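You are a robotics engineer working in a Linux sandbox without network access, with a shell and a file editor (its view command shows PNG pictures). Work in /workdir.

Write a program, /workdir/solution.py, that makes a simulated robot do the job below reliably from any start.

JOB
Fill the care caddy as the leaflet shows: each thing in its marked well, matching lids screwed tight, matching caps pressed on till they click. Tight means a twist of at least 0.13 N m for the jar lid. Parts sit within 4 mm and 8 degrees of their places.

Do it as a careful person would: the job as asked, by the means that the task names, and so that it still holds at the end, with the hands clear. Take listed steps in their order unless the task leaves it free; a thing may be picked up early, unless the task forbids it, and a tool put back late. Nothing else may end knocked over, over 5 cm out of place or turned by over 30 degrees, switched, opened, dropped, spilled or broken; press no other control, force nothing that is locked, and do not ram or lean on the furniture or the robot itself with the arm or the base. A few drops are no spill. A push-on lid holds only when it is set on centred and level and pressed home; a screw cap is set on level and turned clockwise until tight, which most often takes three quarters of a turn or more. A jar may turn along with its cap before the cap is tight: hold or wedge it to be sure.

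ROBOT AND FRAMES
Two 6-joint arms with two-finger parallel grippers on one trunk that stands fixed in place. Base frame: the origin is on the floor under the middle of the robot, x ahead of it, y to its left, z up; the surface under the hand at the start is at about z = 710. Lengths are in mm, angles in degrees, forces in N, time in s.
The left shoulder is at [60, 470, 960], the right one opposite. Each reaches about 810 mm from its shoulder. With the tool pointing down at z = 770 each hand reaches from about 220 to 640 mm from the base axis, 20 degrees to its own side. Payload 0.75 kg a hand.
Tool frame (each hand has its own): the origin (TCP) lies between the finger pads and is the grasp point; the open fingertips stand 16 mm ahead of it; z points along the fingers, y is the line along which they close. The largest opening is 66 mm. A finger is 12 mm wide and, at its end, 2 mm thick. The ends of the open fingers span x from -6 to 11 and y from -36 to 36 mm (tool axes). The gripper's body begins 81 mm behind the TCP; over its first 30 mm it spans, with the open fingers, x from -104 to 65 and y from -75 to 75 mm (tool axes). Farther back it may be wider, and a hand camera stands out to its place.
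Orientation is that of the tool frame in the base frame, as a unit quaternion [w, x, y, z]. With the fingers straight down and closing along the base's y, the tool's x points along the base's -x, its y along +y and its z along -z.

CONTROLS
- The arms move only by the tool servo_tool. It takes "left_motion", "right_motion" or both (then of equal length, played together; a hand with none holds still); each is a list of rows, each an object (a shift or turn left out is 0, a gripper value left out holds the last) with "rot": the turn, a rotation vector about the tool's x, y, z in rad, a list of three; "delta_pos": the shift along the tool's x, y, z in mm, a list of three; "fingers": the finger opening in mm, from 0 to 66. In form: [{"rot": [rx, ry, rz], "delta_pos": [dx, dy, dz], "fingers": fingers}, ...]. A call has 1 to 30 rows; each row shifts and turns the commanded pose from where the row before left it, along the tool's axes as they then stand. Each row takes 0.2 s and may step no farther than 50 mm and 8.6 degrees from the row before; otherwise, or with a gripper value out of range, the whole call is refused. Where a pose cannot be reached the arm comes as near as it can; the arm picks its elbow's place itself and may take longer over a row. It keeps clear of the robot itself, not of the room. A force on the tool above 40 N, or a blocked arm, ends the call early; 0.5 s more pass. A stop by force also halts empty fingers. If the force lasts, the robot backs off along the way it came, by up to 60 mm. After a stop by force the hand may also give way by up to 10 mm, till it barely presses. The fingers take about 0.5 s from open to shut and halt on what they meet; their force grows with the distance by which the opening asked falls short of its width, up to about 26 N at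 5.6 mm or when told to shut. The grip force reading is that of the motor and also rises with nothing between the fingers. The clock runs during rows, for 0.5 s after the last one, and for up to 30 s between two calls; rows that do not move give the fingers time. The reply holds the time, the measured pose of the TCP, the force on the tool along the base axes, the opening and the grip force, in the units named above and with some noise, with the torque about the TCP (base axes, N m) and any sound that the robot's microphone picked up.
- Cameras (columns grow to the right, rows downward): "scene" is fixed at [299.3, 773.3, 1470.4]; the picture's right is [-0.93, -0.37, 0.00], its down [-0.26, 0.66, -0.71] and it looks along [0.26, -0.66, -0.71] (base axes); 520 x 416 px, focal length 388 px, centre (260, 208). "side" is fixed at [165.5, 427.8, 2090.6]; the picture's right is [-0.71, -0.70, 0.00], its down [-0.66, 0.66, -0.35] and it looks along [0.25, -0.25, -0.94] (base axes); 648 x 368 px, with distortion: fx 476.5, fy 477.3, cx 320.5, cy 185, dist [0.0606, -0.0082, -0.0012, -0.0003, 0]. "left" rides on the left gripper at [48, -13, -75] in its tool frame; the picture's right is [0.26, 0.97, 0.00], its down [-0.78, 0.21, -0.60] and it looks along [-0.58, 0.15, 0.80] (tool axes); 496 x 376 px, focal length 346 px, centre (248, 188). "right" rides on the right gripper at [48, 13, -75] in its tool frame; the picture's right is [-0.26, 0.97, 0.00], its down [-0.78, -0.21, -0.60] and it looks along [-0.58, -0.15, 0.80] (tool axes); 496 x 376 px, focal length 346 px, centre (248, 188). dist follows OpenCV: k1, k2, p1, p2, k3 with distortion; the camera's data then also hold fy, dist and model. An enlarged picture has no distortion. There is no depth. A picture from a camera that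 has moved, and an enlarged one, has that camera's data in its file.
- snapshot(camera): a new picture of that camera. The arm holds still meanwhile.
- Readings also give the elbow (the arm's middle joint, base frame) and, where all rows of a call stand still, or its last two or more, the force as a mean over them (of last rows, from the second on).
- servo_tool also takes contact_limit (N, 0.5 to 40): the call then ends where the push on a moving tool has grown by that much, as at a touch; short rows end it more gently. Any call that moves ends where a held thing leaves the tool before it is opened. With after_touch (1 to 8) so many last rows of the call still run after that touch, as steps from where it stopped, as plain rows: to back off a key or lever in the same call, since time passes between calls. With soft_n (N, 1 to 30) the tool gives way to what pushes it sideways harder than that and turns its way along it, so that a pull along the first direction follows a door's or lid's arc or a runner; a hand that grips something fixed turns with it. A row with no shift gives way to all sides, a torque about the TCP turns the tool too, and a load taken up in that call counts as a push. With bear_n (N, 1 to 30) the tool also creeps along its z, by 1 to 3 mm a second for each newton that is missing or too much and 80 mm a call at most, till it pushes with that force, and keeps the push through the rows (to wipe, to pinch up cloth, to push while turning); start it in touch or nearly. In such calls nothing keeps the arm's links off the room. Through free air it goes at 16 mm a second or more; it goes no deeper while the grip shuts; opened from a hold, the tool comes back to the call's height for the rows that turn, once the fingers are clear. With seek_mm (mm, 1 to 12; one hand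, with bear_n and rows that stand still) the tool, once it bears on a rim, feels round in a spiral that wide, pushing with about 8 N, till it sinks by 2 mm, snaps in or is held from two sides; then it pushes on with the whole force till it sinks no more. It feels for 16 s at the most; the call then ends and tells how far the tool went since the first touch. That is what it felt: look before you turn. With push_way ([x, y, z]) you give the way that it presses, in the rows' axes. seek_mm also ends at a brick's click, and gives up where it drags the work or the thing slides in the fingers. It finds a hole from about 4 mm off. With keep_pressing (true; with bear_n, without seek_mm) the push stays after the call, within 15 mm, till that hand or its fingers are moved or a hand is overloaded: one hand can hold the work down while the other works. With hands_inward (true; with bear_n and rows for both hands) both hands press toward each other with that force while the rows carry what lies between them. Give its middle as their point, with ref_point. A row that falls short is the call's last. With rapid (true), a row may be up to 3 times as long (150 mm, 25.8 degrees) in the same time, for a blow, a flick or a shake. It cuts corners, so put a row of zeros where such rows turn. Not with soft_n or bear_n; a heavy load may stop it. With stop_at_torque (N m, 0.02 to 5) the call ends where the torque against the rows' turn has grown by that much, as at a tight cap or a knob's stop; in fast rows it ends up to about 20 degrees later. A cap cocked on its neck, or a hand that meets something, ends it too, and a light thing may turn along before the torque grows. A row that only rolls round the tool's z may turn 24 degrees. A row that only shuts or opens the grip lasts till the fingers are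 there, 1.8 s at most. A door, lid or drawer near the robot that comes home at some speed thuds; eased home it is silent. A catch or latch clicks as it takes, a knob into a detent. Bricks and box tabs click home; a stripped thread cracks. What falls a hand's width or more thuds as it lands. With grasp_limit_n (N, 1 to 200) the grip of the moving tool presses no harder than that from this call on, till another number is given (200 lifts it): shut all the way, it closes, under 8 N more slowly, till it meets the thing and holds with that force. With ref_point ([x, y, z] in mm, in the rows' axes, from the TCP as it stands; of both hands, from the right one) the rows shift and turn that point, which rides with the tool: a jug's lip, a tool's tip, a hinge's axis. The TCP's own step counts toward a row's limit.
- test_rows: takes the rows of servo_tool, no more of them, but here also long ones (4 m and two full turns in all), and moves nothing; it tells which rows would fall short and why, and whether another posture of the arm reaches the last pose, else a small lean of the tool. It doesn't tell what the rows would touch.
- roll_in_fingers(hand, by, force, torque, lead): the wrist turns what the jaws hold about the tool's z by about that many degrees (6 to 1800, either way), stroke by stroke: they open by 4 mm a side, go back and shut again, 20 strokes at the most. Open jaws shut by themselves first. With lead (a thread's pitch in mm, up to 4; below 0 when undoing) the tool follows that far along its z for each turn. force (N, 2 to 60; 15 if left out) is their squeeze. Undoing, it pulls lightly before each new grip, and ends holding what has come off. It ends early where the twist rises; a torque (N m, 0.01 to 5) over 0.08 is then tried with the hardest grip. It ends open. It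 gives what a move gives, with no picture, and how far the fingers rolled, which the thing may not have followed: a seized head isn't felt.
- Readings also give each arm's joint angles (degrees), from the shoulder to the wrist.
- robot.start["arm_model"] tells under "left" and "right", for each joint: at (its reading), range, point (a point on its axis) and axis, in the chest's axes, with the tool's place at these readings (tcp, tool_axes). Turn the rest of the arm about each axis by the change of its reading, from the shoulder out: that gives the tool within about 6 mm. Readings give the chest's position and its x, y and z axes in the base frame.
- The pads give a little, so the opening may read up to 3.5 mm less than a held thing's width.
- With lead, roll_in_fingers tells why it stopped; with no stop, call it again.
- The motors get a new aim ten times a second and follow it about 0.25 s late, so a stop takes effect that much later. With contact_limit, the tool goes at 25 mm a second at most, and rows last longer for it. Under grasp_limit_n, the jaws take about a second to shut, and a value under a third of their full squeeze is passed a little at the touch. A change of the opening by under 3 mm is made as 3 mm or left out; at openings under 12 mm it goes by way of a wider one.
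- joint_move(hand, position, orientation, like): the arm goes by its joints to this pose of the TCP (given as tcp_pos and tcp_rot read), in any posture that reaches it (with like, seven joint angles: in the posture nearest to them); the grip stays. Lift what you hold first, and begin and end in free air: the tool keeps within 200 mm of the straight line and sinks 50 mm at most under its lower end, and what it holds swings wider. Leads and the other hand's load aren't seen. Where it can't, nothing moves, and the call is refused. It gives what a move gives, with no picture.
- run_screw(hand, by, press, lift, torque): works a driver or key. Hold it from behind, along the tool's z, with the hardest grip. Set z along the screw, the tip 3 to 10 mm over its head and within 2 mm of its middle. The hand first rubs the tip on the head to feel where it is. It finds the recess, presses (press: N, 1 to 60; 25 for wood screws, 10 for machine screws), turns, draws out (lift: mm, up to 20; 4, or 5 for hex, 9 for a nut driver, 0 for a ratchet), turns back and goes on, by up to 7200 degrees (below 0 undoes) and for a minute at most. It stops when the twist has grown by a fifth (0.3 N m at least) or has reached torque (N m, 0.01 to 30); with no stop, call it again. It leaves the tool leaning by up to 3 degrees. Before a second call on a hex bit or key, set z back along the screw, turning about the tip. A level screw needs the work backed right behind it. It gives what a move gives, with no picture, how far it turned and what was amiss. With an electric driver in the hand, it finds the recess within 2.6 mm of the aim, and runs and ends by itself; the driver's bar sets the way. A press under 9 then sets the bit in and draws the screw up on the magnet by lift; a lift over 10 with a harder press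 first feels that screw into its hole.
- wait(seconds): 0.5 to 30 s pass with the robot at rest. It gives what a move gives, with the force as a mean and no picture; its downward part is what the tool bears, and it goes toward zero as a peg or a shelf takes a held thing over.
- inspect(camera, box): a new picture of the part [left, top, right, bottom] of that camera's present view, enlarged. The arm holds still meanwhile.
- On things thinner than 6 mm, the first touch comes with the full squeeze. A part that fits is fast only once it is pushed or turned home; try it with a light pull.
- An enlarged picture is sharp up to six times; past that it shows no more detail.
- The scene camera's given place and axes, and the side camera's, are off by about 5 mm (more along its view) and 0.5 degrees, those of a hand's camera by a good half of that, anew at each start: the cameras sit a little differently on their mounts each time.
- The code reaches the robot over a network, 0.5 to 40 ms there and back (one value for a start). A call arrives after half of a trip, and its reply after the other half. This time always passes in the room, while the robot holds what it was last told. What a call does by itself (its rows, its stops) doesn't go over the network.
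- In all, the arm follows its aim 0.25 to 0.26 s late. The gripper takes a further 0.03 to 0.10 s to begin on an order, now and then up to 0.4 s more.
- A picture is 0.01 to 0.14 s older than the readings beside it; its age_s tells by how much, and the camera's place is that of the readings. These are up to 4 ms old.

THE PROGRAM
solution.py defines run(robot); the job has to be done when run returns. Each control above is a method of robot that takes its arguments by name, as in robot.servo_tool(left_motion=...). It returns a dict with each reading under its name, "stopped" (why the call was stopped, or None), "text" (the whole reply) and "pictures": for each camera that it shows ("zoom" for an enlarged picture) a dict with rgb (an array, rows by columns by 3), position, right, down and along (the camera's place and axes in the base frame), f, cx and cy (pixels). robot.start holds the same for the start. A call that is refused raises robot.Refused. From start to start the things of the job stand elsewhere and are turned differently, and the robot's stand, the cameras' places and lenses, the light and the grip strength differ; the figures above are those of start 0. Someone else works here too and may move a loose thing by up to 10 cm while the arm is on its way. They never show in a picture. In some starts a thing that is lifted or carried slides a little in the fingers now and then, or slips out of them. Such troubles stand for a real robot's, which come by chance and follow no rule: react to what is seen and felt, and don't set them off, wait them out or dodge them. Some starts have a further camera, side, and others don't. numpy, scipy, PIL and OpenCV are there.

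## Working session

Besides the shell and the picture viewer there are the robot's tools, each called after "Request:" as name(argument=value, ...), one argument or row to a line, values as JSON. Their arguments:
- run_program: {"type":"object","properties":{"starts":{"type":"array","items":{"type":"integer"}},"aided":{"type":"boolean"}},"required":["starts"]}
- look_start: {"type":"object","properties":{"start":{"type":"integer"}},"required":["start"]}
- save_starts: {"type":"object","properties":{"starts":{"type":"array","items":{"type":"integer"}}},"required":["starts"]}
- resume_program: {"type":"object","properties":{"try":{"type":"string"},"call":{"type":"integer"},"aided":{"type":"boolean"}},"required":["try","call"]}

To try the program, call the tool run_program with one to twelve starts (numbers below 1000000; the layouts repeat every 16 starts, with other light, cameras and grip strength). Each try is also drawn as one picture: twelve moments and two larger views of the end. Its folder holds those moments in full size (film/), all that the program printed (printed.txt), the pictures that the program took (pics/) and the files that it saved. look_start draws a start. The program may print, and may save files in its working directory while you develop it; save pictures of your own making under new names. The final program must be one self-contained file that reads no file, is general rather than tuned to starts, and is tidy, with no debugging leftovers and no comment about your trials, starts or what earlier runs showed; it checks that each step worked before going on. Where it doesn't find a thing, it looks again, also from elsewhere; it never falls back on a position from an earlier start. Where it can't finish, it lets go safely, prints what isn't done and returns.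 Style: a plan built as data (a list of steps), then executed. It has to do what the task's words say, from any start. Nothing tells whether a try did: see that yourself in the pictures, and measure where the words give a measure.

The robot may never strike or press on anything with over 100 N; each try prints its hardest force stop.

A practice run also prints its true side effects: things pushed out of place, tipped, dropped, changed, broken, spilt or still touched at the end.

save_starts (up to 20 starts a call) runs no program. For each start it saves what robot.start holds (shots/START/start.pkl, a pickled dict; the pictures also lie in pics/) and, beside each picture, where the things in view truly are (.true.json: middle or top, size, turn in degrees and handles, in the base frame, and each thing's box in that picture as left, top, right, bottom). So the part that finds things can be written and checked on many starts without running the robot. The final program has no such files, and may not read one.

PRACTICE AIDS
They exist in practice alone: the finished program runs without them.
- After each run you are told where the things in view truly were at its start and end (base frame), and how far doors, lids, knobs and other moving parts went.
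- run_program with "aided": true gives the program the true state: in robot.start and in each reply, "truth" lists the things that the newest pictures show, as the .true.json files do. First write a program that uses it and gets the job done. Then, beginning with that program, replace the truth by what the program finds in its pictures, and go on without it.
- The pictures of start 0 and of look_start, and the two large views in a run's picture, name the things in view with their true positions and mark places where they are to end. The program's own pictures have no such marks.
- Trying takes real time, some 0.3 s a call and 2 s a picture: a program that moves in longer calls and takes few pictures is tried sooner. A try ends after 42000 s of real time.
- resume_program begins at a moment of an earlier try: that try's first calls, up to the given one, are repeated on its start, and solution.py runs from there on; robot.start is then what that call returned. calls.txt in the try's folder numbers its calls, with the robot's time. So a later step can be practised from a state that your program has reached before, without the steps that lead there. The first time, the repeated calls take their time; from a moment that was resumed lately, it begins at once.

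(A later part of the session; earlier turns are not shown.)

```bash
cd /workdir && cat src/8_job.py | head -420
```

```text
# ---------------------------------------------------------------- handling the parts

# The offsets that are tried, in turn, where a part does not go in.
AIMS = [np.zeros(3)] * 3 + [rot_z(135 * k) @ [1.5 + k / 7, 0, 0] for k in range(8)]


class Handler(Scout):
    """Takes parts up, carries them and puts them down."""

    def approach(self, thing, aside):
        """Bring a hand before the part, till what it sees there bears out the grasp; returns the hop."""
        for _ in range(6):
            if self.caddy_lost:
                self.find_caddy()
            planner = Planner(self.world, self.arms, thing)
            hop = planner.hop_aside() if aside else planner.next_hop()
            if hop is None and aside:
                break
            if hop is None:
                self.set_aside(self.hindrance(thing))
                continue
            arm, tool = hop.arm, thing.T @ hop.spin @ hop.grasp.tool
            log('hop', thing.name, arm.side, 'lean', lean_of(tool), 'open', hop.opening, None if hop.stop is None else hop.stop[:3, 3], planner.total)  #dbg
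            self.take_turn(arm)
            self.travel(arm, arm.reach(tool @ LOOK), hop.opening)
            self.confirm(thing, self.look(arm))
            if alike(tool, thing.T @ hop.spin @ hop.grasp.tool, 5, 6):
                return hop
        raise Trouble(f"no hand can take the {thing.name}")

    def hindrance(self, thing):
        """The neighbour that keeps the hands from the part or its goal, and can itself be moved."""
        world, places = self.world, np.array([thing.middle, self.world.goal(thing)[:3, 3]])
        gaps = {other: norm((places - other.middle)[:, :2]).min() for other in world.loose() if other is not thing}
        near = [other for other in sorted(gaps, key=gaps.get)[:4]
                if gaps[other] < 150 and Planner(world, self.arms, other).hop_aside()]
        if not near:
            raise Trouble("no hand can take it there")
        return next((other for other in near
                     if Planner(world, self.arms, thing, world.solids([thing, other])).next_hop()), near[0])

    @staticmethod
    def go_round(arm, tool):
        """From before a grasp, go in; returns whether the fingers got there without bearing on anything."""
        for start, allowed in ((60, 2.8), (28, 3.5), (28, 5.0)):
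            arm.slide([tool @ pose(-start * UP), tool @ pose(-14 * UP)])
            for k, back in enumerate((9, 5, 2, 0, 0, 0)):
                if arm.force[2] > 12:
                    return False
                if k > 3 and norm(arm.miss(tool, PAD)) < 2.2:
                    break
                aim = tool @ pose(-back * UP)
                arm.steer(aim, PAD, arm.miss(aim, PAD)[2])
                log('      in', arm.miss(aim, PAD), arm.force[2])  #dbg
            log('at grasp', arm.miss(tool, PAD), arm.force[2])  #dbg
            if norm(arm.miss(tool, PAD)) < allowed:
                return True
        return False

    def close_on(self, arm, tool, width, opening):
        """From before a grasp, go in and shut the fingers on something of that width."""
        if not self.go_round(arm, tool):
            self.let_go(arm, opening)
            raise Trouble("the fingers did not get round it")
        arm.set_fingers(0)
        arm.rest()
        log('closed', arm.width, width, arm.squeeze, arm.miss(tool, PAD))  #dbg
        if not -4.5 < arm.width - width < 0.5:
            self.let_go(arm, opening)
            raise Trouble("the fingers missed it")

    def pick(self, thing, aside=False):
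        """Take the part up; returns the arm that holds it."""
        hop = self.approach(thing, aside)
        arm, T = hop.arm, thing.T @ hop.spin
        self.close_on(arm, T @ hop.grasp.tool, hop.grasp.width, hop.opening)
        view, grip = self.look(arm), inverse(arm.tool) @ T
        grip[1, 3] = inverse(hop.grasp.tool)[1, 3]   # the fingers centre it
        thing.T = self.world.fit_held(thing, view.tool @ grip, view, 2, thing.tilt_doubt)
        arm.load, arm.grip, arm.hop, arm.origin = thing, inverse(view.tool) @ thing.T, hop, view.tool
        log('grip', self.world.shows(thing, thing.T, [view]), 'foot', (arm.grip - grip)[:3, 3], 'turn', np.degrees(rot_vector(arm.grip[:3, :3] @ grip[:3, :3].T)), 'w', arm.width)  #dbg
        draw(self.world, thing, thing.T, view, 'grip')  #dbg
        arm.lift(40)
        if arm.width < hop.grasp.width - 6:
            self.check_grip(arm)
        return arm

    def check_grip(self, arm):
        """Look at how the part sits in the hand, and at the caddy."""
        view, thing = self.look(arm), arm.load
        if arm.has_lost_load:
            raise Trouble("it has slipped out")
        thing.T = self.world.search_held(thing, thing.T, view)
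        grip = inverse(view.tool) @ thing.T  #dbg
        log('grip', self.world.shows(thing, thing.T, [view]), 'foot', (grip - arm.grip)[:3, 3], 'turn', np.degrees(rot_vector(grip[:3, :3] @ arm.grip[:3, :3].T)), 'w', arm.width)  #dbg
        draw(self.world, thing, thing.T, view, 'grip')  #dbg
        arm.grip = inverse(view.tool) @ thing.T
        self.watch_caddy(view)

    @staticmethod
    def let_go(arm, opening):
        arm.ease()
        if arm.load:
            arm.load.T, arm.load = arm.tool @ arm.grip, None
        arm.set_fingers(opening)
        arm.forget_lag()
        arm.slide([arm.tool @ BACK, arm.tool @ LOOK])

    def carry(self, arm, give_up=False):
        """Bring the held part over its goal or, if the grasp does not serve for that, over a free spot.

        Returns the pose in which it is to be set down, and whether that is its goal.
        """
        thing, (_, grasp, _, _, stop) = arm.load, arm.hop
        for _ in range(4):
            if self.caddy_lost:
                self.find_caddy()
            planner = Planner(self.world, self.arms, thing)
            if not alike(grasp.tool, inverse(arm.grip), 3.5, 4):
                grasp = grasp._replace(tool=inverse(arm.grip))
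            if give_up or np.isinf(planner.aimed(arm, grasp, stop)[0]):
                stop = planner.best_stop(arm, grasp)
            spin = planner.aimed(arm, grasp, stop)[1]
            if thing.shape is LID and stop is None:
                spin = next((pose(R=rot_z(-angle)) for angle in planner.stroke(arm, grasp)), spin)
            aim, grip = (self.world.goal(thing) if stop is None else stop) @ spin, arm.grip
            self.take_turn(arm)
            self.travel(arm, arm.reach(shifted(aim @ grasp.tool, 45 * UP)))
            self.calibration.loosen(0.4, 0.1)
            self.check_grip(arm)
            if not self.caddy_lost and alike(grip, arm.grip, 4, 4):
                return (self.world.goal(thing) if stop is None else stop) @ spin, stop is None
        raise Trouble("it keeps shifting in the fingers")

    def set_down(self, arm, T):
        thing, tool = arm.load, T @ inverse(arm.grip)
        arm.slide([shifted(tool, 14 * UP)])
        arm.sink(tool, apply(arm.grip, thing.shape.middle), -10, 2.5)
        trace('set down', arm, T)  #dbg
        self.let_go(arm, arm.hop.grasp.width + 14)
        thing.T = shifted(T, (thing.middle - apply(T, thing.shape.middle)) * [1, 1, 0])
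        self.confirm(thing, self.look(arm))

    def set_aside(self, thing):
        arm = self.pick(thing, aside=True)
        self.set_down(arm, self.carry(arm)[0])

    def put(self, thing, rim, home):
        """Take the part to its goal, by way of free spots where need be; returns the arm and the tool's due pose."""
        for _ in range(7):
            arm = self.pick(thing)
            T, arrived = self.carry(arm)
            if arrived:
                tool = self.lower(arm, inverse(self.world.goal(thing)) @ T, rim, home)
                arm.load, thing.placed, thing.T = None, True, self.world.goal(thing)
                return arm, tool
            self.set_down(arm, T)
        raise Trouble("it did not get there")

    def lower(self, arm, spin, rim, home):
        """Lower the held part past a rim at that height over its goal, till it rests no higher than home."""
        for offset in AIMS:
            T = self.world.goal(arm.load) @ spin  #dbg
            tool, foot = shifted(self.world.goal(arm.load) @ spin, offset) @ inverse(arm.grip), arm.grip[:3, 3]
            arm.slide([shifted(tool, (rim + 14) * UP)])
            for push in (3.5, 3.0):
                if arm.sink(tool, foot, -8, push) and arm.miss(tool, foot)[2] > home:
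                    arm.steer(tool, foot, 0)
                if arm.miss(tool, foot)[2] <= home:
                    trace('lowered', arm, T)  #dbg
                    return tool
            trace('stuck', arm, T)  #dbg
            arm.ease()
            arm.slide([shifted(tool, (rim + 22) * UP)])
            self.calibration.loosen(1.5, 0.4)
            self.check_grip(arm)
            if self.caddy_lost or angle_between(arm.load.T[:3, 2], UP) > 6:
                break
        raise Trouble("it does not go in")

    def release(self, arm, thing):
        """Let the part go at its goal and see that it sits there."""
        self.let_go(arm, arm.width + 9)
        self.calibration.loosen(1.5, 0.4)
        view = self.look(arm)
        self.watch_caddy(view)
        if self.world.shows_in_place(thing, [view]) < IN_PLACE:
            thing.lose()
            raise Trouble("it does not sit in its place")

    def push_home(self, thing, limit):
        """Press on the top of a part at its goal with the fingertips; returns how far over its goal it ends."""
        arm, tool, tip = Planner(self.world, self.arms, thing).best_push()
        self.take_turn(arm)
        self.travel(arm, arm.reach(shifted(tool, 30 * UP)), 8)
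        arm.slide([shifted(tool, 16 * UP)])
        arm.sink(tool, tip, -8)
        arm.press(tool, tip, -7, limit)
        height = arm.miss(tool, tip)[2]
        log('pushed', thing.name, height, arm.force, arm.clicked)  #dbg
        arm.ease()
        arm.lift(40)
        return height

    def recover(self):
        """After trouble: note what has been dropped, get the hands out of the clutter and empty them."""
        for arm in self.arms:
            arm.rest()
            if arm.load:
                arm.load.T = arm.tool @ arm.grip
            if arm.has_lost_load:
                arm.load.lose()
                arm.load = None
            if arm.tool[2, 3] < 850:
                arm.ease()
                if not arm.load and arm.squeeze > 5:
                    arm.set_fingers(arm.width + 10)
                arm.lift(50)
        for arm in self.arms:
            if arm.load:
                try:
                    self.check_grip(arm)
                    self.set_down(arm, self.carry(arm, give_up=True)[0])
                except Trouble:
                    if arm.load and not arm.has_lost_load:
                        self.put_back(arm)
                    raise

    def put_back(self, arm):
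        """The last resort: return to where the part was taken up, come down till it bears, and let go."""
        thing = arm.load
        self.take_turn(arm)
        self.travel(arm, arm.reach(shifted(arm.origin, 45 * UP)))
        arm.sink(arm.origin, PAD, -2, 2.5)
        self.let_go(arm, arm.hop.opening)
        thing.lose()


# ---------------------------------------------------------------- the job

STIFF = 0.2               # growth of the twist at which a quick stroke ends, in N m
FIRM, TIGHT = 0.38, 0.5   # twists as read, of which up to 0.3 N m is the arm's own friction
DRAW = np.array([-50.0, 0, 0])   # the way of the fingers when they draw the caddy; it follows by less


class Job(Handler):
    """The kinds of step, and the working through of a plan."""

    troubled = drawn = False

    def seat(self, thing):
        """Put a part into its well."""
        short = True
        if not thing.placed:
            arm, tool = self.put(thing, WELL_DEPTH, WELL_DEPTH / 2)
            short = arm.miss(tool, arm.grip[:3, 3])[2] > 3
            self.release(arm, thing)
        if short and self.push_home(thing, 10) > 4:
            thing.placed = False
            raise Trouble("it is stuck in its well")

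    def screw_on(self, lid):
        """Set a lid on its jar and turn it, stroke by stroke, till it has proved tight in several grips."""
        if not lid.placed:
            arm, _ = self.put(lid, THREAD_RISE + 3.5, THREAD_RISE + 2.5)
            angles = Planner(self.world, self.arms, lid).stroke(arm, arm.hop.grasp)
            self.turn(arm, (arm.tool @ arm.grip)[:3, 3], max(5 * len(angles) - 5, 30), 3)
            self.release(arm, lid)
        turned, proofs = 0, 0
        while turned < 1000:
            if self.caddy_lost:
                self.find_caddy()
            arm, grasp, angles = Planner(self.world, self.arms, lid).best_stroke()
            log('stroke', arm.side, lean_of(grasp.tool), np.ptp(angles))  #dbg
            grasp = pose(2.5 * UP, rot_z(-angles[0])) @ grasp.tool
            self.take_turn(arm)
            self.travel(arm, arm.reach(lid.T @ grasp @ LOOK), 50)
            self.watch_caddy(self.look(arm))
            if self.caddy_lost:
                raise Trouble("the caddy has moved")
            self.close_on(arm, lid.T @ grasp, 38, 50)
            angle, tight = self.turn(arm, lid.T[:3, 3], np.ptp(angles), 0)
            self.release(arm, lid)
            turned += max(angle, 20)
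            proofs = (proofs * (angle < 40) + 1) * tight
            if proofs >= (2 if turned > 270 else 3):
                return
        lid.placed = False
        raise Trouble("its thread does not take")

    @staticmethod
    def turn(arm, axis, angle, drop):
        """Turn a gripped lid clockwise along its thread; returns how far it went and whether it is tight there."""
        start = arm.tool

        def went():
            return (20 - heading((arm.tool[:3, :3] @ start[:3, :3].T)[:, 0])) % 360 - 20

        def route(step, last):
            tools = (pose(axis - (drop + THREAD_PITCH * part / 360) * UP, rot_z(-part)) @ pose(-axis) @ start
                     for part in np.arange(went() + step, last, step))
            return list(takewhile(lambda q: q is not None, (arm.solve(tool, -2) for tool in tools)))

        for _ in range(8):
            ahead = route(5, angle + 2)
            if not ahead or arm.follow(arm.paced(ahead, 8), free=False, stop_at_torque=STIFF):
                break
            if "torque" not in arm.stopped:
                raise Trouble(f"the {arm.side} arm was stopped: {arm.stopped}")
            twists = []
            log('   stiff at', went())  #dbg
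            for q in route(1.5, angle + 8)[:12]:
                arm.follow([q], free=False)
                twists.append(arm.moment[2])
                if twists[-1] > TIGHT or (len(twists) == 12 and np.mean(twists[-4:]) > FIRM):
                    log('turned', went(), 'of', angle, 'TIGHT', np.array(twists), 'F', arm.force, 'off', apply(arm.tool @ inverse(start), axis) - axis, arm.width)  #dbg
                    return went(), True
            log('   twists', np.array(twists))  #dbg
        log('turned', went(), 'of', angle, 'M', arm.moment, 'F', arm.force, 'off', apply(arm.tool @ inverse(start), axis) - axis, arm.width)  #dbg
        return went(), False

    def press_on(self, cap):
        """Set a cap on its bottle and press it till it clicks."""
        if not cap.placed:
            arm, tool = self.put(cap, 20, 4.5)
            arm.press(tool, arm.grip[:3, 3], -3, 16)
            self.release(arm, cap)
        for limit in (29, 34):
            if not self.clicked:
                self.push_home(cap, limit)
        if not self.clicked:
            cap.placed = False
            raise Trouble("it did not click")

    @property
    def clicked(self):
        return any(arm.clicked for arm in self.arms)

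    def make_room(self, plan):
        """Draw the caddy nearer if a well is hard to reach, and move out what the filled caddy would box in."""
        world = self.world
        things = [world.things[step.part] for step in plan]

        def later(thing):
            return Planner(world, self.arms, thing, world.filled(things[:things.index(thing)]))

        if not self.drawn and any(later(thing).placing.min() > 7 for thing in things):
            self.draw_caddy()
        for thing in world.loose():
            if later(thing).picking[0].min() > 6:
                self.set_aside(thing)

    def draw_caddy(self):
        """Clear the caddy's way, hook the shut fingers into an empty well and draw it toward the robot."""
        for thing in self.world.loose() * 2:
            corners = apply(inverse(shifted(self.world.caddy, DRAW)) @ thing.T, thing.shape.corners)
            if CADDY.distance(corners * [1, 1, 0] + CADDY.middle).min() < 10:
                self.set_aside(thing)
        arm, tool = best_hook(self.world, self.arms, DRAW)
        self.take_turn(arm)
        self.travel(arm, arm.reach(shifted(tool, 45 * UP)), 0)
        arm.slide([shifted(tool, 22 * UP)])
        if arm.sink(tool, TIPS.mean(0), 0, 5):
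            raise Trouble("the fingers did not enter the well")
        self.drawn = self.caddy_lost = True
        arm.slide([shifted(tool, DRAW)], 4)
        log('drawn', arm.miss(tool, TIPS.mean(0)), arm.force, self.calibration.place)  #dbg
        arm.slide([shifted(tool, 0.9 * DRAW), shifted(tool, 0.9 * DRAW + 45 * UP)])
        self.find_caddy()

    def review(self):
        """Look the caddy over from above; a part that is plainly not in its place counts as lost."""
        views = self.views_of(self.calibration.caddy[:3, 3], self.arms, (-25, 25))
        covered = {thing.host for thing in self.world.things.values() if thing.placed}
        for thing in self.world.things.values():
            if thing.placed and thing.name not in covered and self.world.shows_in_place(thing, views) < 0.12:
                thing.lose()

    def attempt(self, what, action, *arguments):
        """Try an action, and after trouble try again; returns whether it worked."""
        for _ in range(6):
            try:
                if self.troubled:
                    self.recover()
                    self.troubled = False
                self.look_for_lost()
                action(*arguments)
                return True
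            except Exception as trouble:   # whatever went wrong, the hands must still be made safe
                print(f"{what}: {trouble}")
                if not isinstance(trouble, Trouble): import traceback; log('TROUBLE', traceback.format_exc())  #dbg
                log('TROUBLE', what, trouble)  #dbg
                self.troubled = True
        return False

    def carry_out(self, step):
        def act():
            if thing.T is not None:
                step.action(self, thing)
                thing.done = True

        thing = self.world.things[step.part]
        if not thing.done and (not thing.host or self.world.things[thing.host].done):
            save(self, step.part)  #dbg
            thing.sought = False
            for arm in self.arms:
                arm.clicked = False
            self.attempt(step.part, act)

    def work(self, plan):
        self.attempt("making room", self.make_room, plan)
        for _ in range(2):
            if self.undone:
                for step in plan:
                    self.carry_out(step)
                self.attempt("looking it over", self.review)

    @property
    def undone(self):
        return [name for name, thing in self.world.things.items() if not thing.done]
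```

```bash
cd /workdir && sed -n 420,440p src/8_job.py; cat src/7_looking.py src/6_plan.py
```

```text
        return [name for name, thing in self.world.things.items() if not thing.done]


Step = namedtuple("Step", "action part")
PLAN = [
    *(Step(Job.seat, f"{colour} jar") for colour in ("purple", "teal", "yellow")),
    *(Step(Job.screw_on, f"{colour} lid") for colour in ("purple", "teal", "yellow")),
    *(Step(Job.seat, f"{kind} brush") for kind in ("soft", "medium", "stiff")),
    Step(Job.seat, "suede eraser"),
    *(Step(Job.seat, f"{colour} dauber") for colour in ("white", "black", "red", "blue")),
    *(Step(Job.seat, f"{kind} bottle") for kind in ("cleaner", "protector", "freshener")),
    *(Step(Job.press_on, f"{colour} cap") for colour in ("green", "orange", "pink")),
]


def run(robot):
    job = Job(robot)
    if job.attempt("taking stock", job.take_stock):
        job.work(PLAN)
    job.attempt("withdrawing", job.withdraw)
    print("Not done: " + ", ".join(job.undone) if job.undone else "The caddy is filled.")
# ---------------------------------------------------------------- moving about and looking

SEARCH_ORDER = [name for word in ("bottle", "jar", "lid", "cap", "red", "blue", "medium", "soft", "eraser", "white",
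                                  "stiff", "black") for name in PARTS if word in name.split()]   # plainest first
SURVEY_ROWS = {"left": (0, 150, 300, 450, 600), "right": (-50, -200, -350, -480)}
EVERYWHERE = (450, 70), (260, 620)   # the middle and the half sizes of the space that is searched
IN_PLACE = 0.27   # the least score of a part that is seen at its goal


class Scout:
    """Takes the hands safely from place to place and finds things with their cameras."""

    def __init__(self, robot):
        self.robot = robot
        self.arms = [Arm(robot, "left"), Arm(robot, "right")]
        self.calibration = Calibration(self.arms)
        self.world = World(self.calibration)
        self.caddy_lost = True
        self.swings = (0, 20, -20)   # of the hands in a survey, in the order in which they are tried

    def travel(self, arm, goal, fingers=None):
        """Go to these joint readings by the lowest way that keeps clear of everything."""
        if self.world.mat is None:
            return arm.go(np.linspace(arm.q, goal, 9)[1:], 35, fingers=fingers)
        relief = Relief(self.world.furniture() + self.world.solids([arm.load]))
        points = hand_points(max(arm.width, fingers or 0))
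        if arm.load:
            points = np.r_[points, apply(arm.grip, arm.load.shape.corners)]
        best = (-1, None)
        for height, back in product((0, 780, 810, 840, 870, 900, 940), (0, 48)):
            ends = [arm.raised(q, max(height - arm.tool_at(q)[2, 3], 0), back) for q in (arm.q, goal)]
            across = np.linspace(*ends, 3 + int(np.abs(ends[1] - ends[0]).max() / 1.5))
            margin = relief.clearance(np.array([arm.tool_at(q) for q in across]), points, 20 if arm.load else 14).min()
            if margin >= best[0]:
                best = (margin, [*np.linspace(arm.q, ends[0], 4)[1:], *across[1:], *np.linspace(ends[1], goal, 4)[1:]])
            if margin == Relief.MARGINS[-1]:
                break
        log('travel', arm.side, height, back, best[0])  #dbg
        arm.go(best[1], 26 if arm.load else 35, fingers=fingers)

    def park(self, arm):
        goal = arm.solve(pose([230, -480 * arm.sign, 990], pointing(0)))
        if np.abs(goal - arm.q).max() > 5:
            self.travel(arm, goal, None if arm.load else OPEN)

    def withdraw(self):
        for arm in sorted(self.arms, key=lambda arm: abs(arm.tool[1, 3])):
            self.park(arm)

    def take_turn(self, arm):
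        """The other arm makes room for this one."""
        self.park(self.arms[1 - self.arms.index(arm)])

    def look(self, arm):
        arm.rest()
        view = View(self.robot.snapshot(camera=arm.side)["pictures"][arm.side], arm)
        if arm.load:
            arm.load.T = view.tool @ arm.grip
        return view

    def look_from(self, arm, q):
        self.take_turn(arm)
        self.travel(arm, q, OPEN)
        return self.look(arm)

    @staticmethod
    def viewpoints(arm, point, distances, leans, swings):
        """Joint readings, well above the table, at which the camera has the point in its free view."""
        for distance, lean, swing in product(distances, leans, swings):
            R = pointing(heading(point - arm.shoulder) + swing, lean)
            T = pose(point - R @ apply(arm.mount, distance * unit([0, -0.17, 1])), R)
            q = arm.solve(T, 5)
            if T[2, 3] > 860 and T[0, 3] < 570 and q is not None and q[2] > 30:
                yield q

    # At the start

    def find_caddy(self):
        """Search for the caddy from above, with a hand that is free."""
        best = (0, None, None)
        free = [arm for arm in self.arms if not arm.load]
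        for arm, y in product(free, (50, -70, 170)):
            q = next(self.viewpoints(arm, [500, y, CADDY_TOP], [350], range(-20, 50, 5), [0]), None)
            if q is not None:
                view = self.look_from(arm, q)
                score, T = self.calibration.top.search(view, pose([510, y, CADDY_TOP]), 160, range(0, 360, 6))
                best = max(best, (score, T, view), key=lambda found: found[0])
            if best[0] > 200 or (best[0] > 100 and y == 170):
                break
        if best[0] < 60:
            raise Trouble("the caddy was not found")
        self.calibration.restart(best[1])
        self.world.track_caddy(best[2])
        self.caddy_lost = False

    def calibrate(self, arm):
        """Look at the caddy from the places that tell most about this arm's errors."""
        calibration, views = self.calibration, []
        for k in range(12):
            spots, distances = ([0], (350, 410)) if len(views) < 2 else ((-80, 80), (200, 270, 340))
            options = [q for u in spots for q in self.viewpoints(
                arm, apply(calibration.caddy, [u, 0, 0]), distances, range(-25, 41, 10), range(-60, 61, 20) if k else [0])]
            worth = [calibration.worth(arm, q) if k else arm.tool_at(q)[2, 3] for q in options]
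            view = self.look_from(arm, options[np.argsort(worth)[len(views) - k - 1]])
            if self.world.track_caddy(view):
                views.append(view)
            if len(views) == 8:
                break
        if len(views) < 5:
            raise Trouble(f"the {arm.side} arm could not be calibrated")
        calibration.balance(arm, views)
        return views

    def survey(self, arm):
        """Pictures of this arm's side of the table."""
        views = []
        for row, y in enumerate(SURVEY_ROWS[arm.side]):
            for x in (280, 440, 590)[::1 if row % 2 else -1]:
                q = next(self.viewpoints(arm, [x, y, MAT], (370, 340), range(-25, 30, 5), self.swings), None)
                if q is not None:
                    views.append(self.look_from(arm, q))
                    self.world.track_caddy(views[-1])
        return views

    def take_stock(self):
        self.withdraw()
        self.find_caddy()
        views, wide = [], []
        for arm in self.arms:
            views += self.calibrate(arm)
            wide += self.survey(arm)
        for view in views + wide:
            view.place()
        self.world.find_mat(wide)
        for name in SEARCH_ORDER:
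            if not self.find(self.world.things[name], views + wide, *EVERYWHERE, 0.12):
                self.world.things[name].lose()

    # Finding parts

    def find(self, thing, views, around, radius, least, anywhere=False):
        """Search the views for the part, lying in any way or, if need be, anywhere; returns whether it was found."""
        best = (least, None)
        for on_caddy, (rank, way) in product((False, True)[:1 + anywhere], enumerate(thing.shape.rests())):
            score, T = self.world.search(thing, views, around, radius, way, on_caddy)
            best = max(best, (score - 0.02 * rank, T), key=lambda found: found[0])
            if best[0] > 0.3 and not anywhere:
                break
        if anywhere and best[0] < 0.48:
            score, T = self.world.search_leaning(thing, views, around, radius)
            log('leaning', best[0], score)  #dbg
            best = max(best, (0.87 * score - 0.03, T), key=lambda found: found[0])
        thing.T = best[1]
        log('find', thing.name, round(best[0], 2), None if thing.T is None else thing.middle, None if thing.T is None else thing.T[2, :3])  #dbg
        if thing.T is not None and anywhere: draw(self.world, thing, thing.T, self.world.best_views(views, thing.middle, 1)[0], 'found')  #dbg
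        return thing.T is not None

    def views_of(self, place, arms, swings):
        """Pictures of a place from above, from several sides."""
        views = []
        for arm, swing in product(arms, swings):
            q = next(self.viewpoints(arm, place, (380, 340, 300), range(-15, 45, 5), (swing, swing / 2, 0)), None)
            if q is not None:
                views.append(self.look_from(arm, q))
                self.watch_caddy(views[-1])
        return views

    def look_near(self, thing):
        """Look for a lost part around its last place, and at its goal if that is near; returns whether it is found."""
        place, goal = np.r_[thing.near[:2], MAT], self.world.goal(thing)
        arm = min(self.arms, key=lambda arm: norm(place - arm.shoulder))
        views = self.views_of(place, [arm], (-35, 0, 35))
        if views and norm((goal[:3, 3] - place)[:2]) < 80 and self.world.shows_in_place(thing, views) > IN_PLACE:
            thing.T, thing.placed = self.world.goal(thing), True
        return thing.placed or (bool(views) and self.find(thing, views, place, 140, 0.22, True))

    def look_for_lost(self):
        """Look anew for the parts that are lost: near where they were, and then everywhere from other sides."""
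        lost = [thing for thing in self.world.things.values() if thing.T is None and not thing.sought]
        missing = [thing for thing in lost if not self.look_near(thing)]
        if missing:
            self.swings = np.roll(self.swings, 1)
            views = [view for arm in self.arms for view in self.survey(arm)]
            for thing in missing:
                if not self.find(thing, views, *EVERYWHERE, 0.12, True):
                    print(f"{thing.name}: it is nowhere to be seen")
        for thing in lost:
            thing.sought = True

    def confirm(self, thing, view):
        """Refit a resting part to a close view, or else count it as lost."""
        self.watch_caddy(view)
        T = min(self.world.refit(thing, view) @ thing.shape.spins, key=lambda like: norm((like - thing.T)[:3, :3].ravel()))
        log('check', thing.name, self.world.shows(thing, T, [view]), self.world.last, (T - thing.T)[:3, 3], np.degrees(rot_vector(T[:3, :3] @ thing.T[:3, :3].T)))  #dbg
        draw(self.world, thing, T, view, 'check')  #dbg
        if self.world.shows(thing, T, [view]) < 0.2:
            thing.lose()
            raise Trouble(f"the {thing.name} is not where it was")
        thing.T = T

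    def watch_caddy(self, view):
        if self.world.track_caddy(view) is False:
            self.caddy_lost = True
# ---------------------------------------------------------------- choosing grasps

class Relief:
    """The height of everything on the table, as maps in which things are widened by several margins."""

    MARGINS = (1, 2, 4, 7, 11)
    CORNER, SIZE, FLOOR = np.array([0, -800]), np.array([950, 1750]), 700

    def __init__(self, solids):
        bands = []
        for shape, T in solids:
            rings = apply(T, shape.corners).reshape(len(shape.rings), -1, 3)
            for band in np.concatenate([rings[:-1], rings[1:]], 1):
                hull = cv2.convexHull(np.int32(np.round(band[:, :2] - self.CORNER)))
                bands.append((round(band[:, 2].max() - self.FLOOR), hull))
        self.maps = np.full((len(self.MARGINS), *self.SIZE[::-1]), TABLE - self.FLOOR, np.uint16)
        for height, hull in sorted(bands, key=lambda band: band[0]):
            for heights, margin in zip(self.maps, self.MARGINS):
                cv2.fillConvexPoly(heights, hull, height)
                cv2.polylines(heights, [hull], True, height, 2 * margin)

    def clearance(self, poses, points, above=2.0):
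        """For each pose, the widest margin that its points keep sideways from all they are not above."""
        counts = []
        for batch in np.array_split(poses.reshape(-1, 4, 4), 1 + poses.size // 4000):
            x, y, z = np.moveaxis(batch[:, :3, :3] @ points.T + batch[:, :3, 3:], 1, 0)
            x, y = (np.clip(np.int32(v - low + 0.5), 0, size - 1) for v, low, size in zip((x, y), self.CORNER, self.SIZE))
            counts.append((self.maps[:, y, x] < z - self.FLOOR - above).all(-1).sum(0))
        return np.r_[0, self.MARGINS][np.concatenate(counts)].reshape(poses.shape[:-2])

    def free_spots(self, radius):
        """Flat free places for setting a part down, spread over the space that both hands reach."""
        heights = self.maps[0, ::4, ::4] + self.FLOOR
        room = sum(4 * cv2.distanceTransform(np.uint8(heights == level), cv2.DIST_L2, 5) for level in (TABLE, MAT))
        y, x = 4 * np.indices(heights.shape) + self.CORNER[::-1, None, None]
        spots = set()
        for anchor in [(280, 0), (330, 0), (380, 0), *product((280, 330), (-70, 70)), *product((330,), (-170, 170, -300, 300, 420))]:
            worth = np.minimum(room, radius + 45) - 0.5 * np.hypot(x - anchor[0], y - anchor[1])
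            k = np.argmax(np.where((room > radius + 8) & (x > 255) & (x < 520), worth, -np.inf))
            spots.add((x.flat[k], y.flat[k], heights.flat[k]))
        return sorted(spots)


PAD = np.array([3.3, 0.0, 8.0])   # the middle of the pads, in the tool frame
TIPS = np.array([[-1.5, 0, 16], [9, 0, 16]])   # the corners of the fingertips
BACK, LOOK = pose([0, 0, -60]), pose([18, 0, -60])   # from a grasp: clear of the part, and with the part in full view
CLOSING = {"x": rot_z(90), "y": np.eye(3), "z": rot_x(90), "Z": rot_x(-90)}
Grasp = namedtuple("Grasp", "tool width cost")   # the tool's pose in the part's frame, and the part's width there
Hop = namedtuple("Hop", "arm grasp spin opening stop")   # stop: where the part is set down, or None for its goal


def grasps_of(shape):
    pad = PAD * [shape is not LID, 1, 1]   # a lid is turned about the wrist's own axis
    return [Grasp(pose(point, CLOSING[axis] @ rot_y(angle)) @ pose(-pad), width, 0.15 * rank)
            for rank, (axis, point, width) in enumerate(shape.grips) for angle in range(0, 360, 5)]


def lean_of(tool):
    return np.degrees(np.arctan2(-tool[..., 2, 0], -tool[..., 2, 2]))


class Planner:
    """Finds the next hop that takes a part toward a target: straight there, or by way of a free spot."""

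    HOP_COST = 4.0

    def __init__(self, world, arms, thing, solids=None):
        self.world, self.arms, self.thing, self.shape = world, arms, thing, thing.shape
        self.relief = Relief(world.furniture() + (solids or world.solids([thing])))
        self.grasps = grasps_of(self.shape)

    def costs(self, arm, T, grasps, gaps):
        """For each grasp of the part at pose T: its least cost, and the part's spin and the opening for it."""
        tools = T @ self.shape.spins[:, None] @ np.array([grasp.tool for grasp in grasps])
        lean, slant = lean_of(tools), np.abs(tools[..., 2, 1])
        cost, opening = np.full(lean.shape, np.inf), np.zeros(lean.shape)
        spin, which = np.nonzero((lean > -47) & (lean < 63) & (slant < 0.45))
        tools = tools[spin, which]
        back = tools[:, None] @ np.array([*(blend(np.eye(4), BACK, share) for share in (0, 0.3, 0.6, 1)), LOOK])
        raised = tools + (pose(45 * UP) - np.eye(4))
        q, room = arm.joints_for(np.stack([tools, back[:, -2], back[:, -1], raised], 1))
        smooth = np.ptp(q, axis=1).max(1) < 45
        base = (np.array([grasp.cost for grasp in grasps])[which] + 3 * slant[spin, which]
                + (lean[spin, which] / (25 if self.shape is LID else 45)) ** 2
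                + 6 / np.maximum(room.min(1), 0.1) + (q[:, 0, 3] / 70) ** 2 + (q[:, 0, 5] / 170) ** 2)
        widths = np.array([grasp.width for grasp in grasps])[which]
        usable = smooth & (room.min(1) > 2)
        for width, gap in product(set(widths[usable]), gaps):
            these = usable & (widths == width)
            wide = min(width + 2 * gap, OPEN)
            margin = np.minimum(self.relief.clearance(back[these], hand_points(wide)).min(1), (wide - width) / 2)
            total = np.where(margin > 0, base[these] + 6 / np.maximum(margin, 1) ** 1.3, np.inf)
            at = spin[these], which[these]
            opening[at] = np.where(total < cost[at], wide, opening[at])
            cost[at] = np.minimum(cost[at], total)
        best, every = cost.argmin(0), np.arange(len(grasps))
        return cost[best, every], best, opening[best, every]

    def table(self, T, gaps):
        """The costs of all grasps, for one arm after the other."""
        return [np.concatenate(x) for x in zip(*(self.costs(arm, T, self.grasps, gaps) for arm in self.arms))]

    def stops(self, ways):
        """Poses in which the part may be set down on its way, with what each costs."""
        spots = self.relief.free_spots(norm(self.shape.half[:2]) if len(ways) == 1 else norm(self.shape.half))
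        return [(self.shape.lying(rot_z(yaw) @ rest, spot, spot[2]), 0.0 if rest[2, 2] > 0.9 else 1.0)
                for spot in spots for rest, period in ways for yaw in range(0, max(period, 1), 30)]

    @cached_property
    def picking(self):
        return self.table(self.thing.T, (10, 6, 3.5))

    @cached_property
    def placing(self):
        return self.table(self.world.goal(self.thing), (3.5,))[0]

    @cached_property
    def detours(self):
        """The stops, what it costs to set the part down at each with each grasp, and to go on from each."""
        ways = self.shape.rests()
        stops = self.stops(ways[:1] if self.thing.T[2, 2] > 0.7 else ways[:2 if len(ways) == 3 else 3])
        there = np.array([self.table(S, (7,))[0] + extra for S, extra in stops])
        onward = self.placing
        for _ in range(3):
            remaining = self.HOP_COST + (there + onward).min(1)
            onward = np.minimum(self.placing, (there + remaining[:, None]).min(0))
        return [S for S, _ in stops], there, remaining

    def cheapest(self, targets, costs):
        """The best hop to one of the targets, given the costs from there on for each grasp; or None."""
        picking, spins, openings = self.picking
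        total = picking + np.array(costs)
        if np.isinf(total.min()):
            return None
        target, k = np.unravel_index(total.argmin(), total.shape)
        arm, grasp = self.arms[k // len(self.grasps)], self.grasps[k % len(self.grasps)]
        self.total = total.min()  #dbg
        return Hop(arm, grasp, self.shape.spins[spins[k]], openings[k], targets[target])

    def next_hop(self):
        """The first hop of the cheapest way from where the part is to its goal, or None."""
        if (self.picking[0] + self.placing).min() < 2 * self.HOP_COST:
            return self.cheapest([None], [self.placing])
        stops, there, remaining = self.detours
        return self.cheapest([None, *stops], [self.placing, *(there + remaining[:, None])])

    def hop_aside(self):
        """The best hop to a spot where the part is in nobody's way, or None."""
        stops, there, remaining = self.detours
        places = np.array(stops)[:, :2, 3]
        extra = np.minimum(remaining, 20) + 8 * np.exp(-((places[:, 1] - self.world.caddy[1, 3]) / 200) ** 2)
        extra[norm(places - self.thing.middle[:2]) < 100] = np.inf
        return self.cheapest(stops, there + extra[:, None])

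    def aimed(self, arm, grasp, stop):
        """The cost of setting the part down at the stop or its goal with this grasp, and the best spin for that."""
        cost, spin, _ = self.costs(arm, self.world.goal(self.thing) if stop is None else stop, [grasp], (3.5,))
        return cost[0], self.shape.spins[spin[0]]

    def best_stop(self, arm, grasp):
        """The best place for setting the part down with a grasp that was not planned."""
        stops, _, remaining = self.detours
        costs = [self.aimed(arm, grasp, stop)[0] + min(rest, 99) for stop, rest in zip(stops, remaining)]
        if np.isinf(min(costs)):
            raise Trouble("there is no place to set it down")
        return stops[np.argmin(costs)]

    def stroke(self, arm, grasp):
        """The angles of the longest clockwise stroke through which this grasp can turn a lid on its jar."""
        angles, T = np.arange(0, 720, 5), shifted(self.world.goal(self.thing), 2 * UP)
        tools = np.array([T @ pose(R=rot_z(-angle)) @ grasp.tool for angle in angles])
        q, room = arm.joints_for(tools)
        above = arm.joints_for(tools @ LOOK)
        good = (room > 3) & (above[1] > 2) & (np.abs(above[0] - q).max(1) < 45) & (np.abs(q[:, 3]) < 75)
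        good &= self.relief.clearance(tools, hand_points(grasp.width + 10)) >= 4
        good[1:] &= np.abs(np.diff(q, axis=0)).max(1) < 15
        run = max(np.split(angles, np.flatnonzero(~good)), key=len)[1:]
        spare = max(len(run) - 49, 0) // 2
        return run[spare:len(run) - spare]

    def best_stroke(self):
        """The arm, grasp and angles with which a lid is best turned further."""
        def worth(arm, grasp, angles):
            return min(len(angles), 30) - 0.4 * abs(lean_of(grasp.tool)) - 10 * grasp.cost

        grasps = [grasp for grasp in self.grasps if -15 < lean_of(grasp.tool) < 55 and grasp.tool[2, 1] == 0]
        options = [(arm, grasp, self.stroke(arm, grasp)) for arm in self.arms for grasp in grasps]
        options = [option for option in options if len(option[2]) > 6]
        if not options:
            raise Trouble("no hand can turn it")
        return max(options, key=lambda option: worth(*option))

    def best_push(self):
        """The arm and tool pose with which the fingertips best press on the top of the part at its goal."""
        k, goal = self.placing.argmin(), self.world.goal(self.thing)
        if np.isinf(self.placing[k]):
            raise Trouble("no hand can press on it")
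        arm, grasp = self.arms[k // len(self.grasps)], self.grasps[k % len(self.grasps)]
        R = (goal @ self.aimed(arm, grasp, None)[1] @ grasp.tool)[:3, :3]
        tip = TIPS[np.argmin(TIPS @ R[2])]
        return arm, pose(apply(goal, self.shape.height * UP) - R @ tip, R), tip


def best_hook(world, arms, way):
    """The arm and tool pose with which shut fingers best draw the caddy that way by an empty well."""
    relief, options = Relief(world.furniture() + world.solids([CADDY])), []
    for thing, arm, lean in product(world.things.values(), arms, (0, 10, 20)):
        if thing.well and not thing.placed and thing.shape.half[1] > 13:
            well = world.goal(thing)
            spare = ((thing.shape.half[:2] - 12) / (np.abs(unit(way) @ well[:3, :2]) + 0.01)).min()
            tip = apply(well, (WELL_DEPTH - 10) * UP) + spare * unit(way)   # close to the wall that it is to pull
            R = pointing(heading(tip - arm.shoulder), lean)
            tool = pose(tip - R @ TIPS.mean(0), R)
            path = np.array([shifted(tool, share * way + rise * UP) for share in (0, 0.5, 1) for rise in (0, 45)])
            if arm.joints_for(path)[1].min() > 4 and relief.clearance(path, hand_points(0)).min() >= 7:
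                options.append((abs(np.cross(tip - world.caddy[:3, 3], unit(way))[2]) + lean / 2, arm, tool))
    if not options:
        raise Trouble("no hand can draw the caddy")
    return min(options, key=lambda option: option[0])[1:]
```

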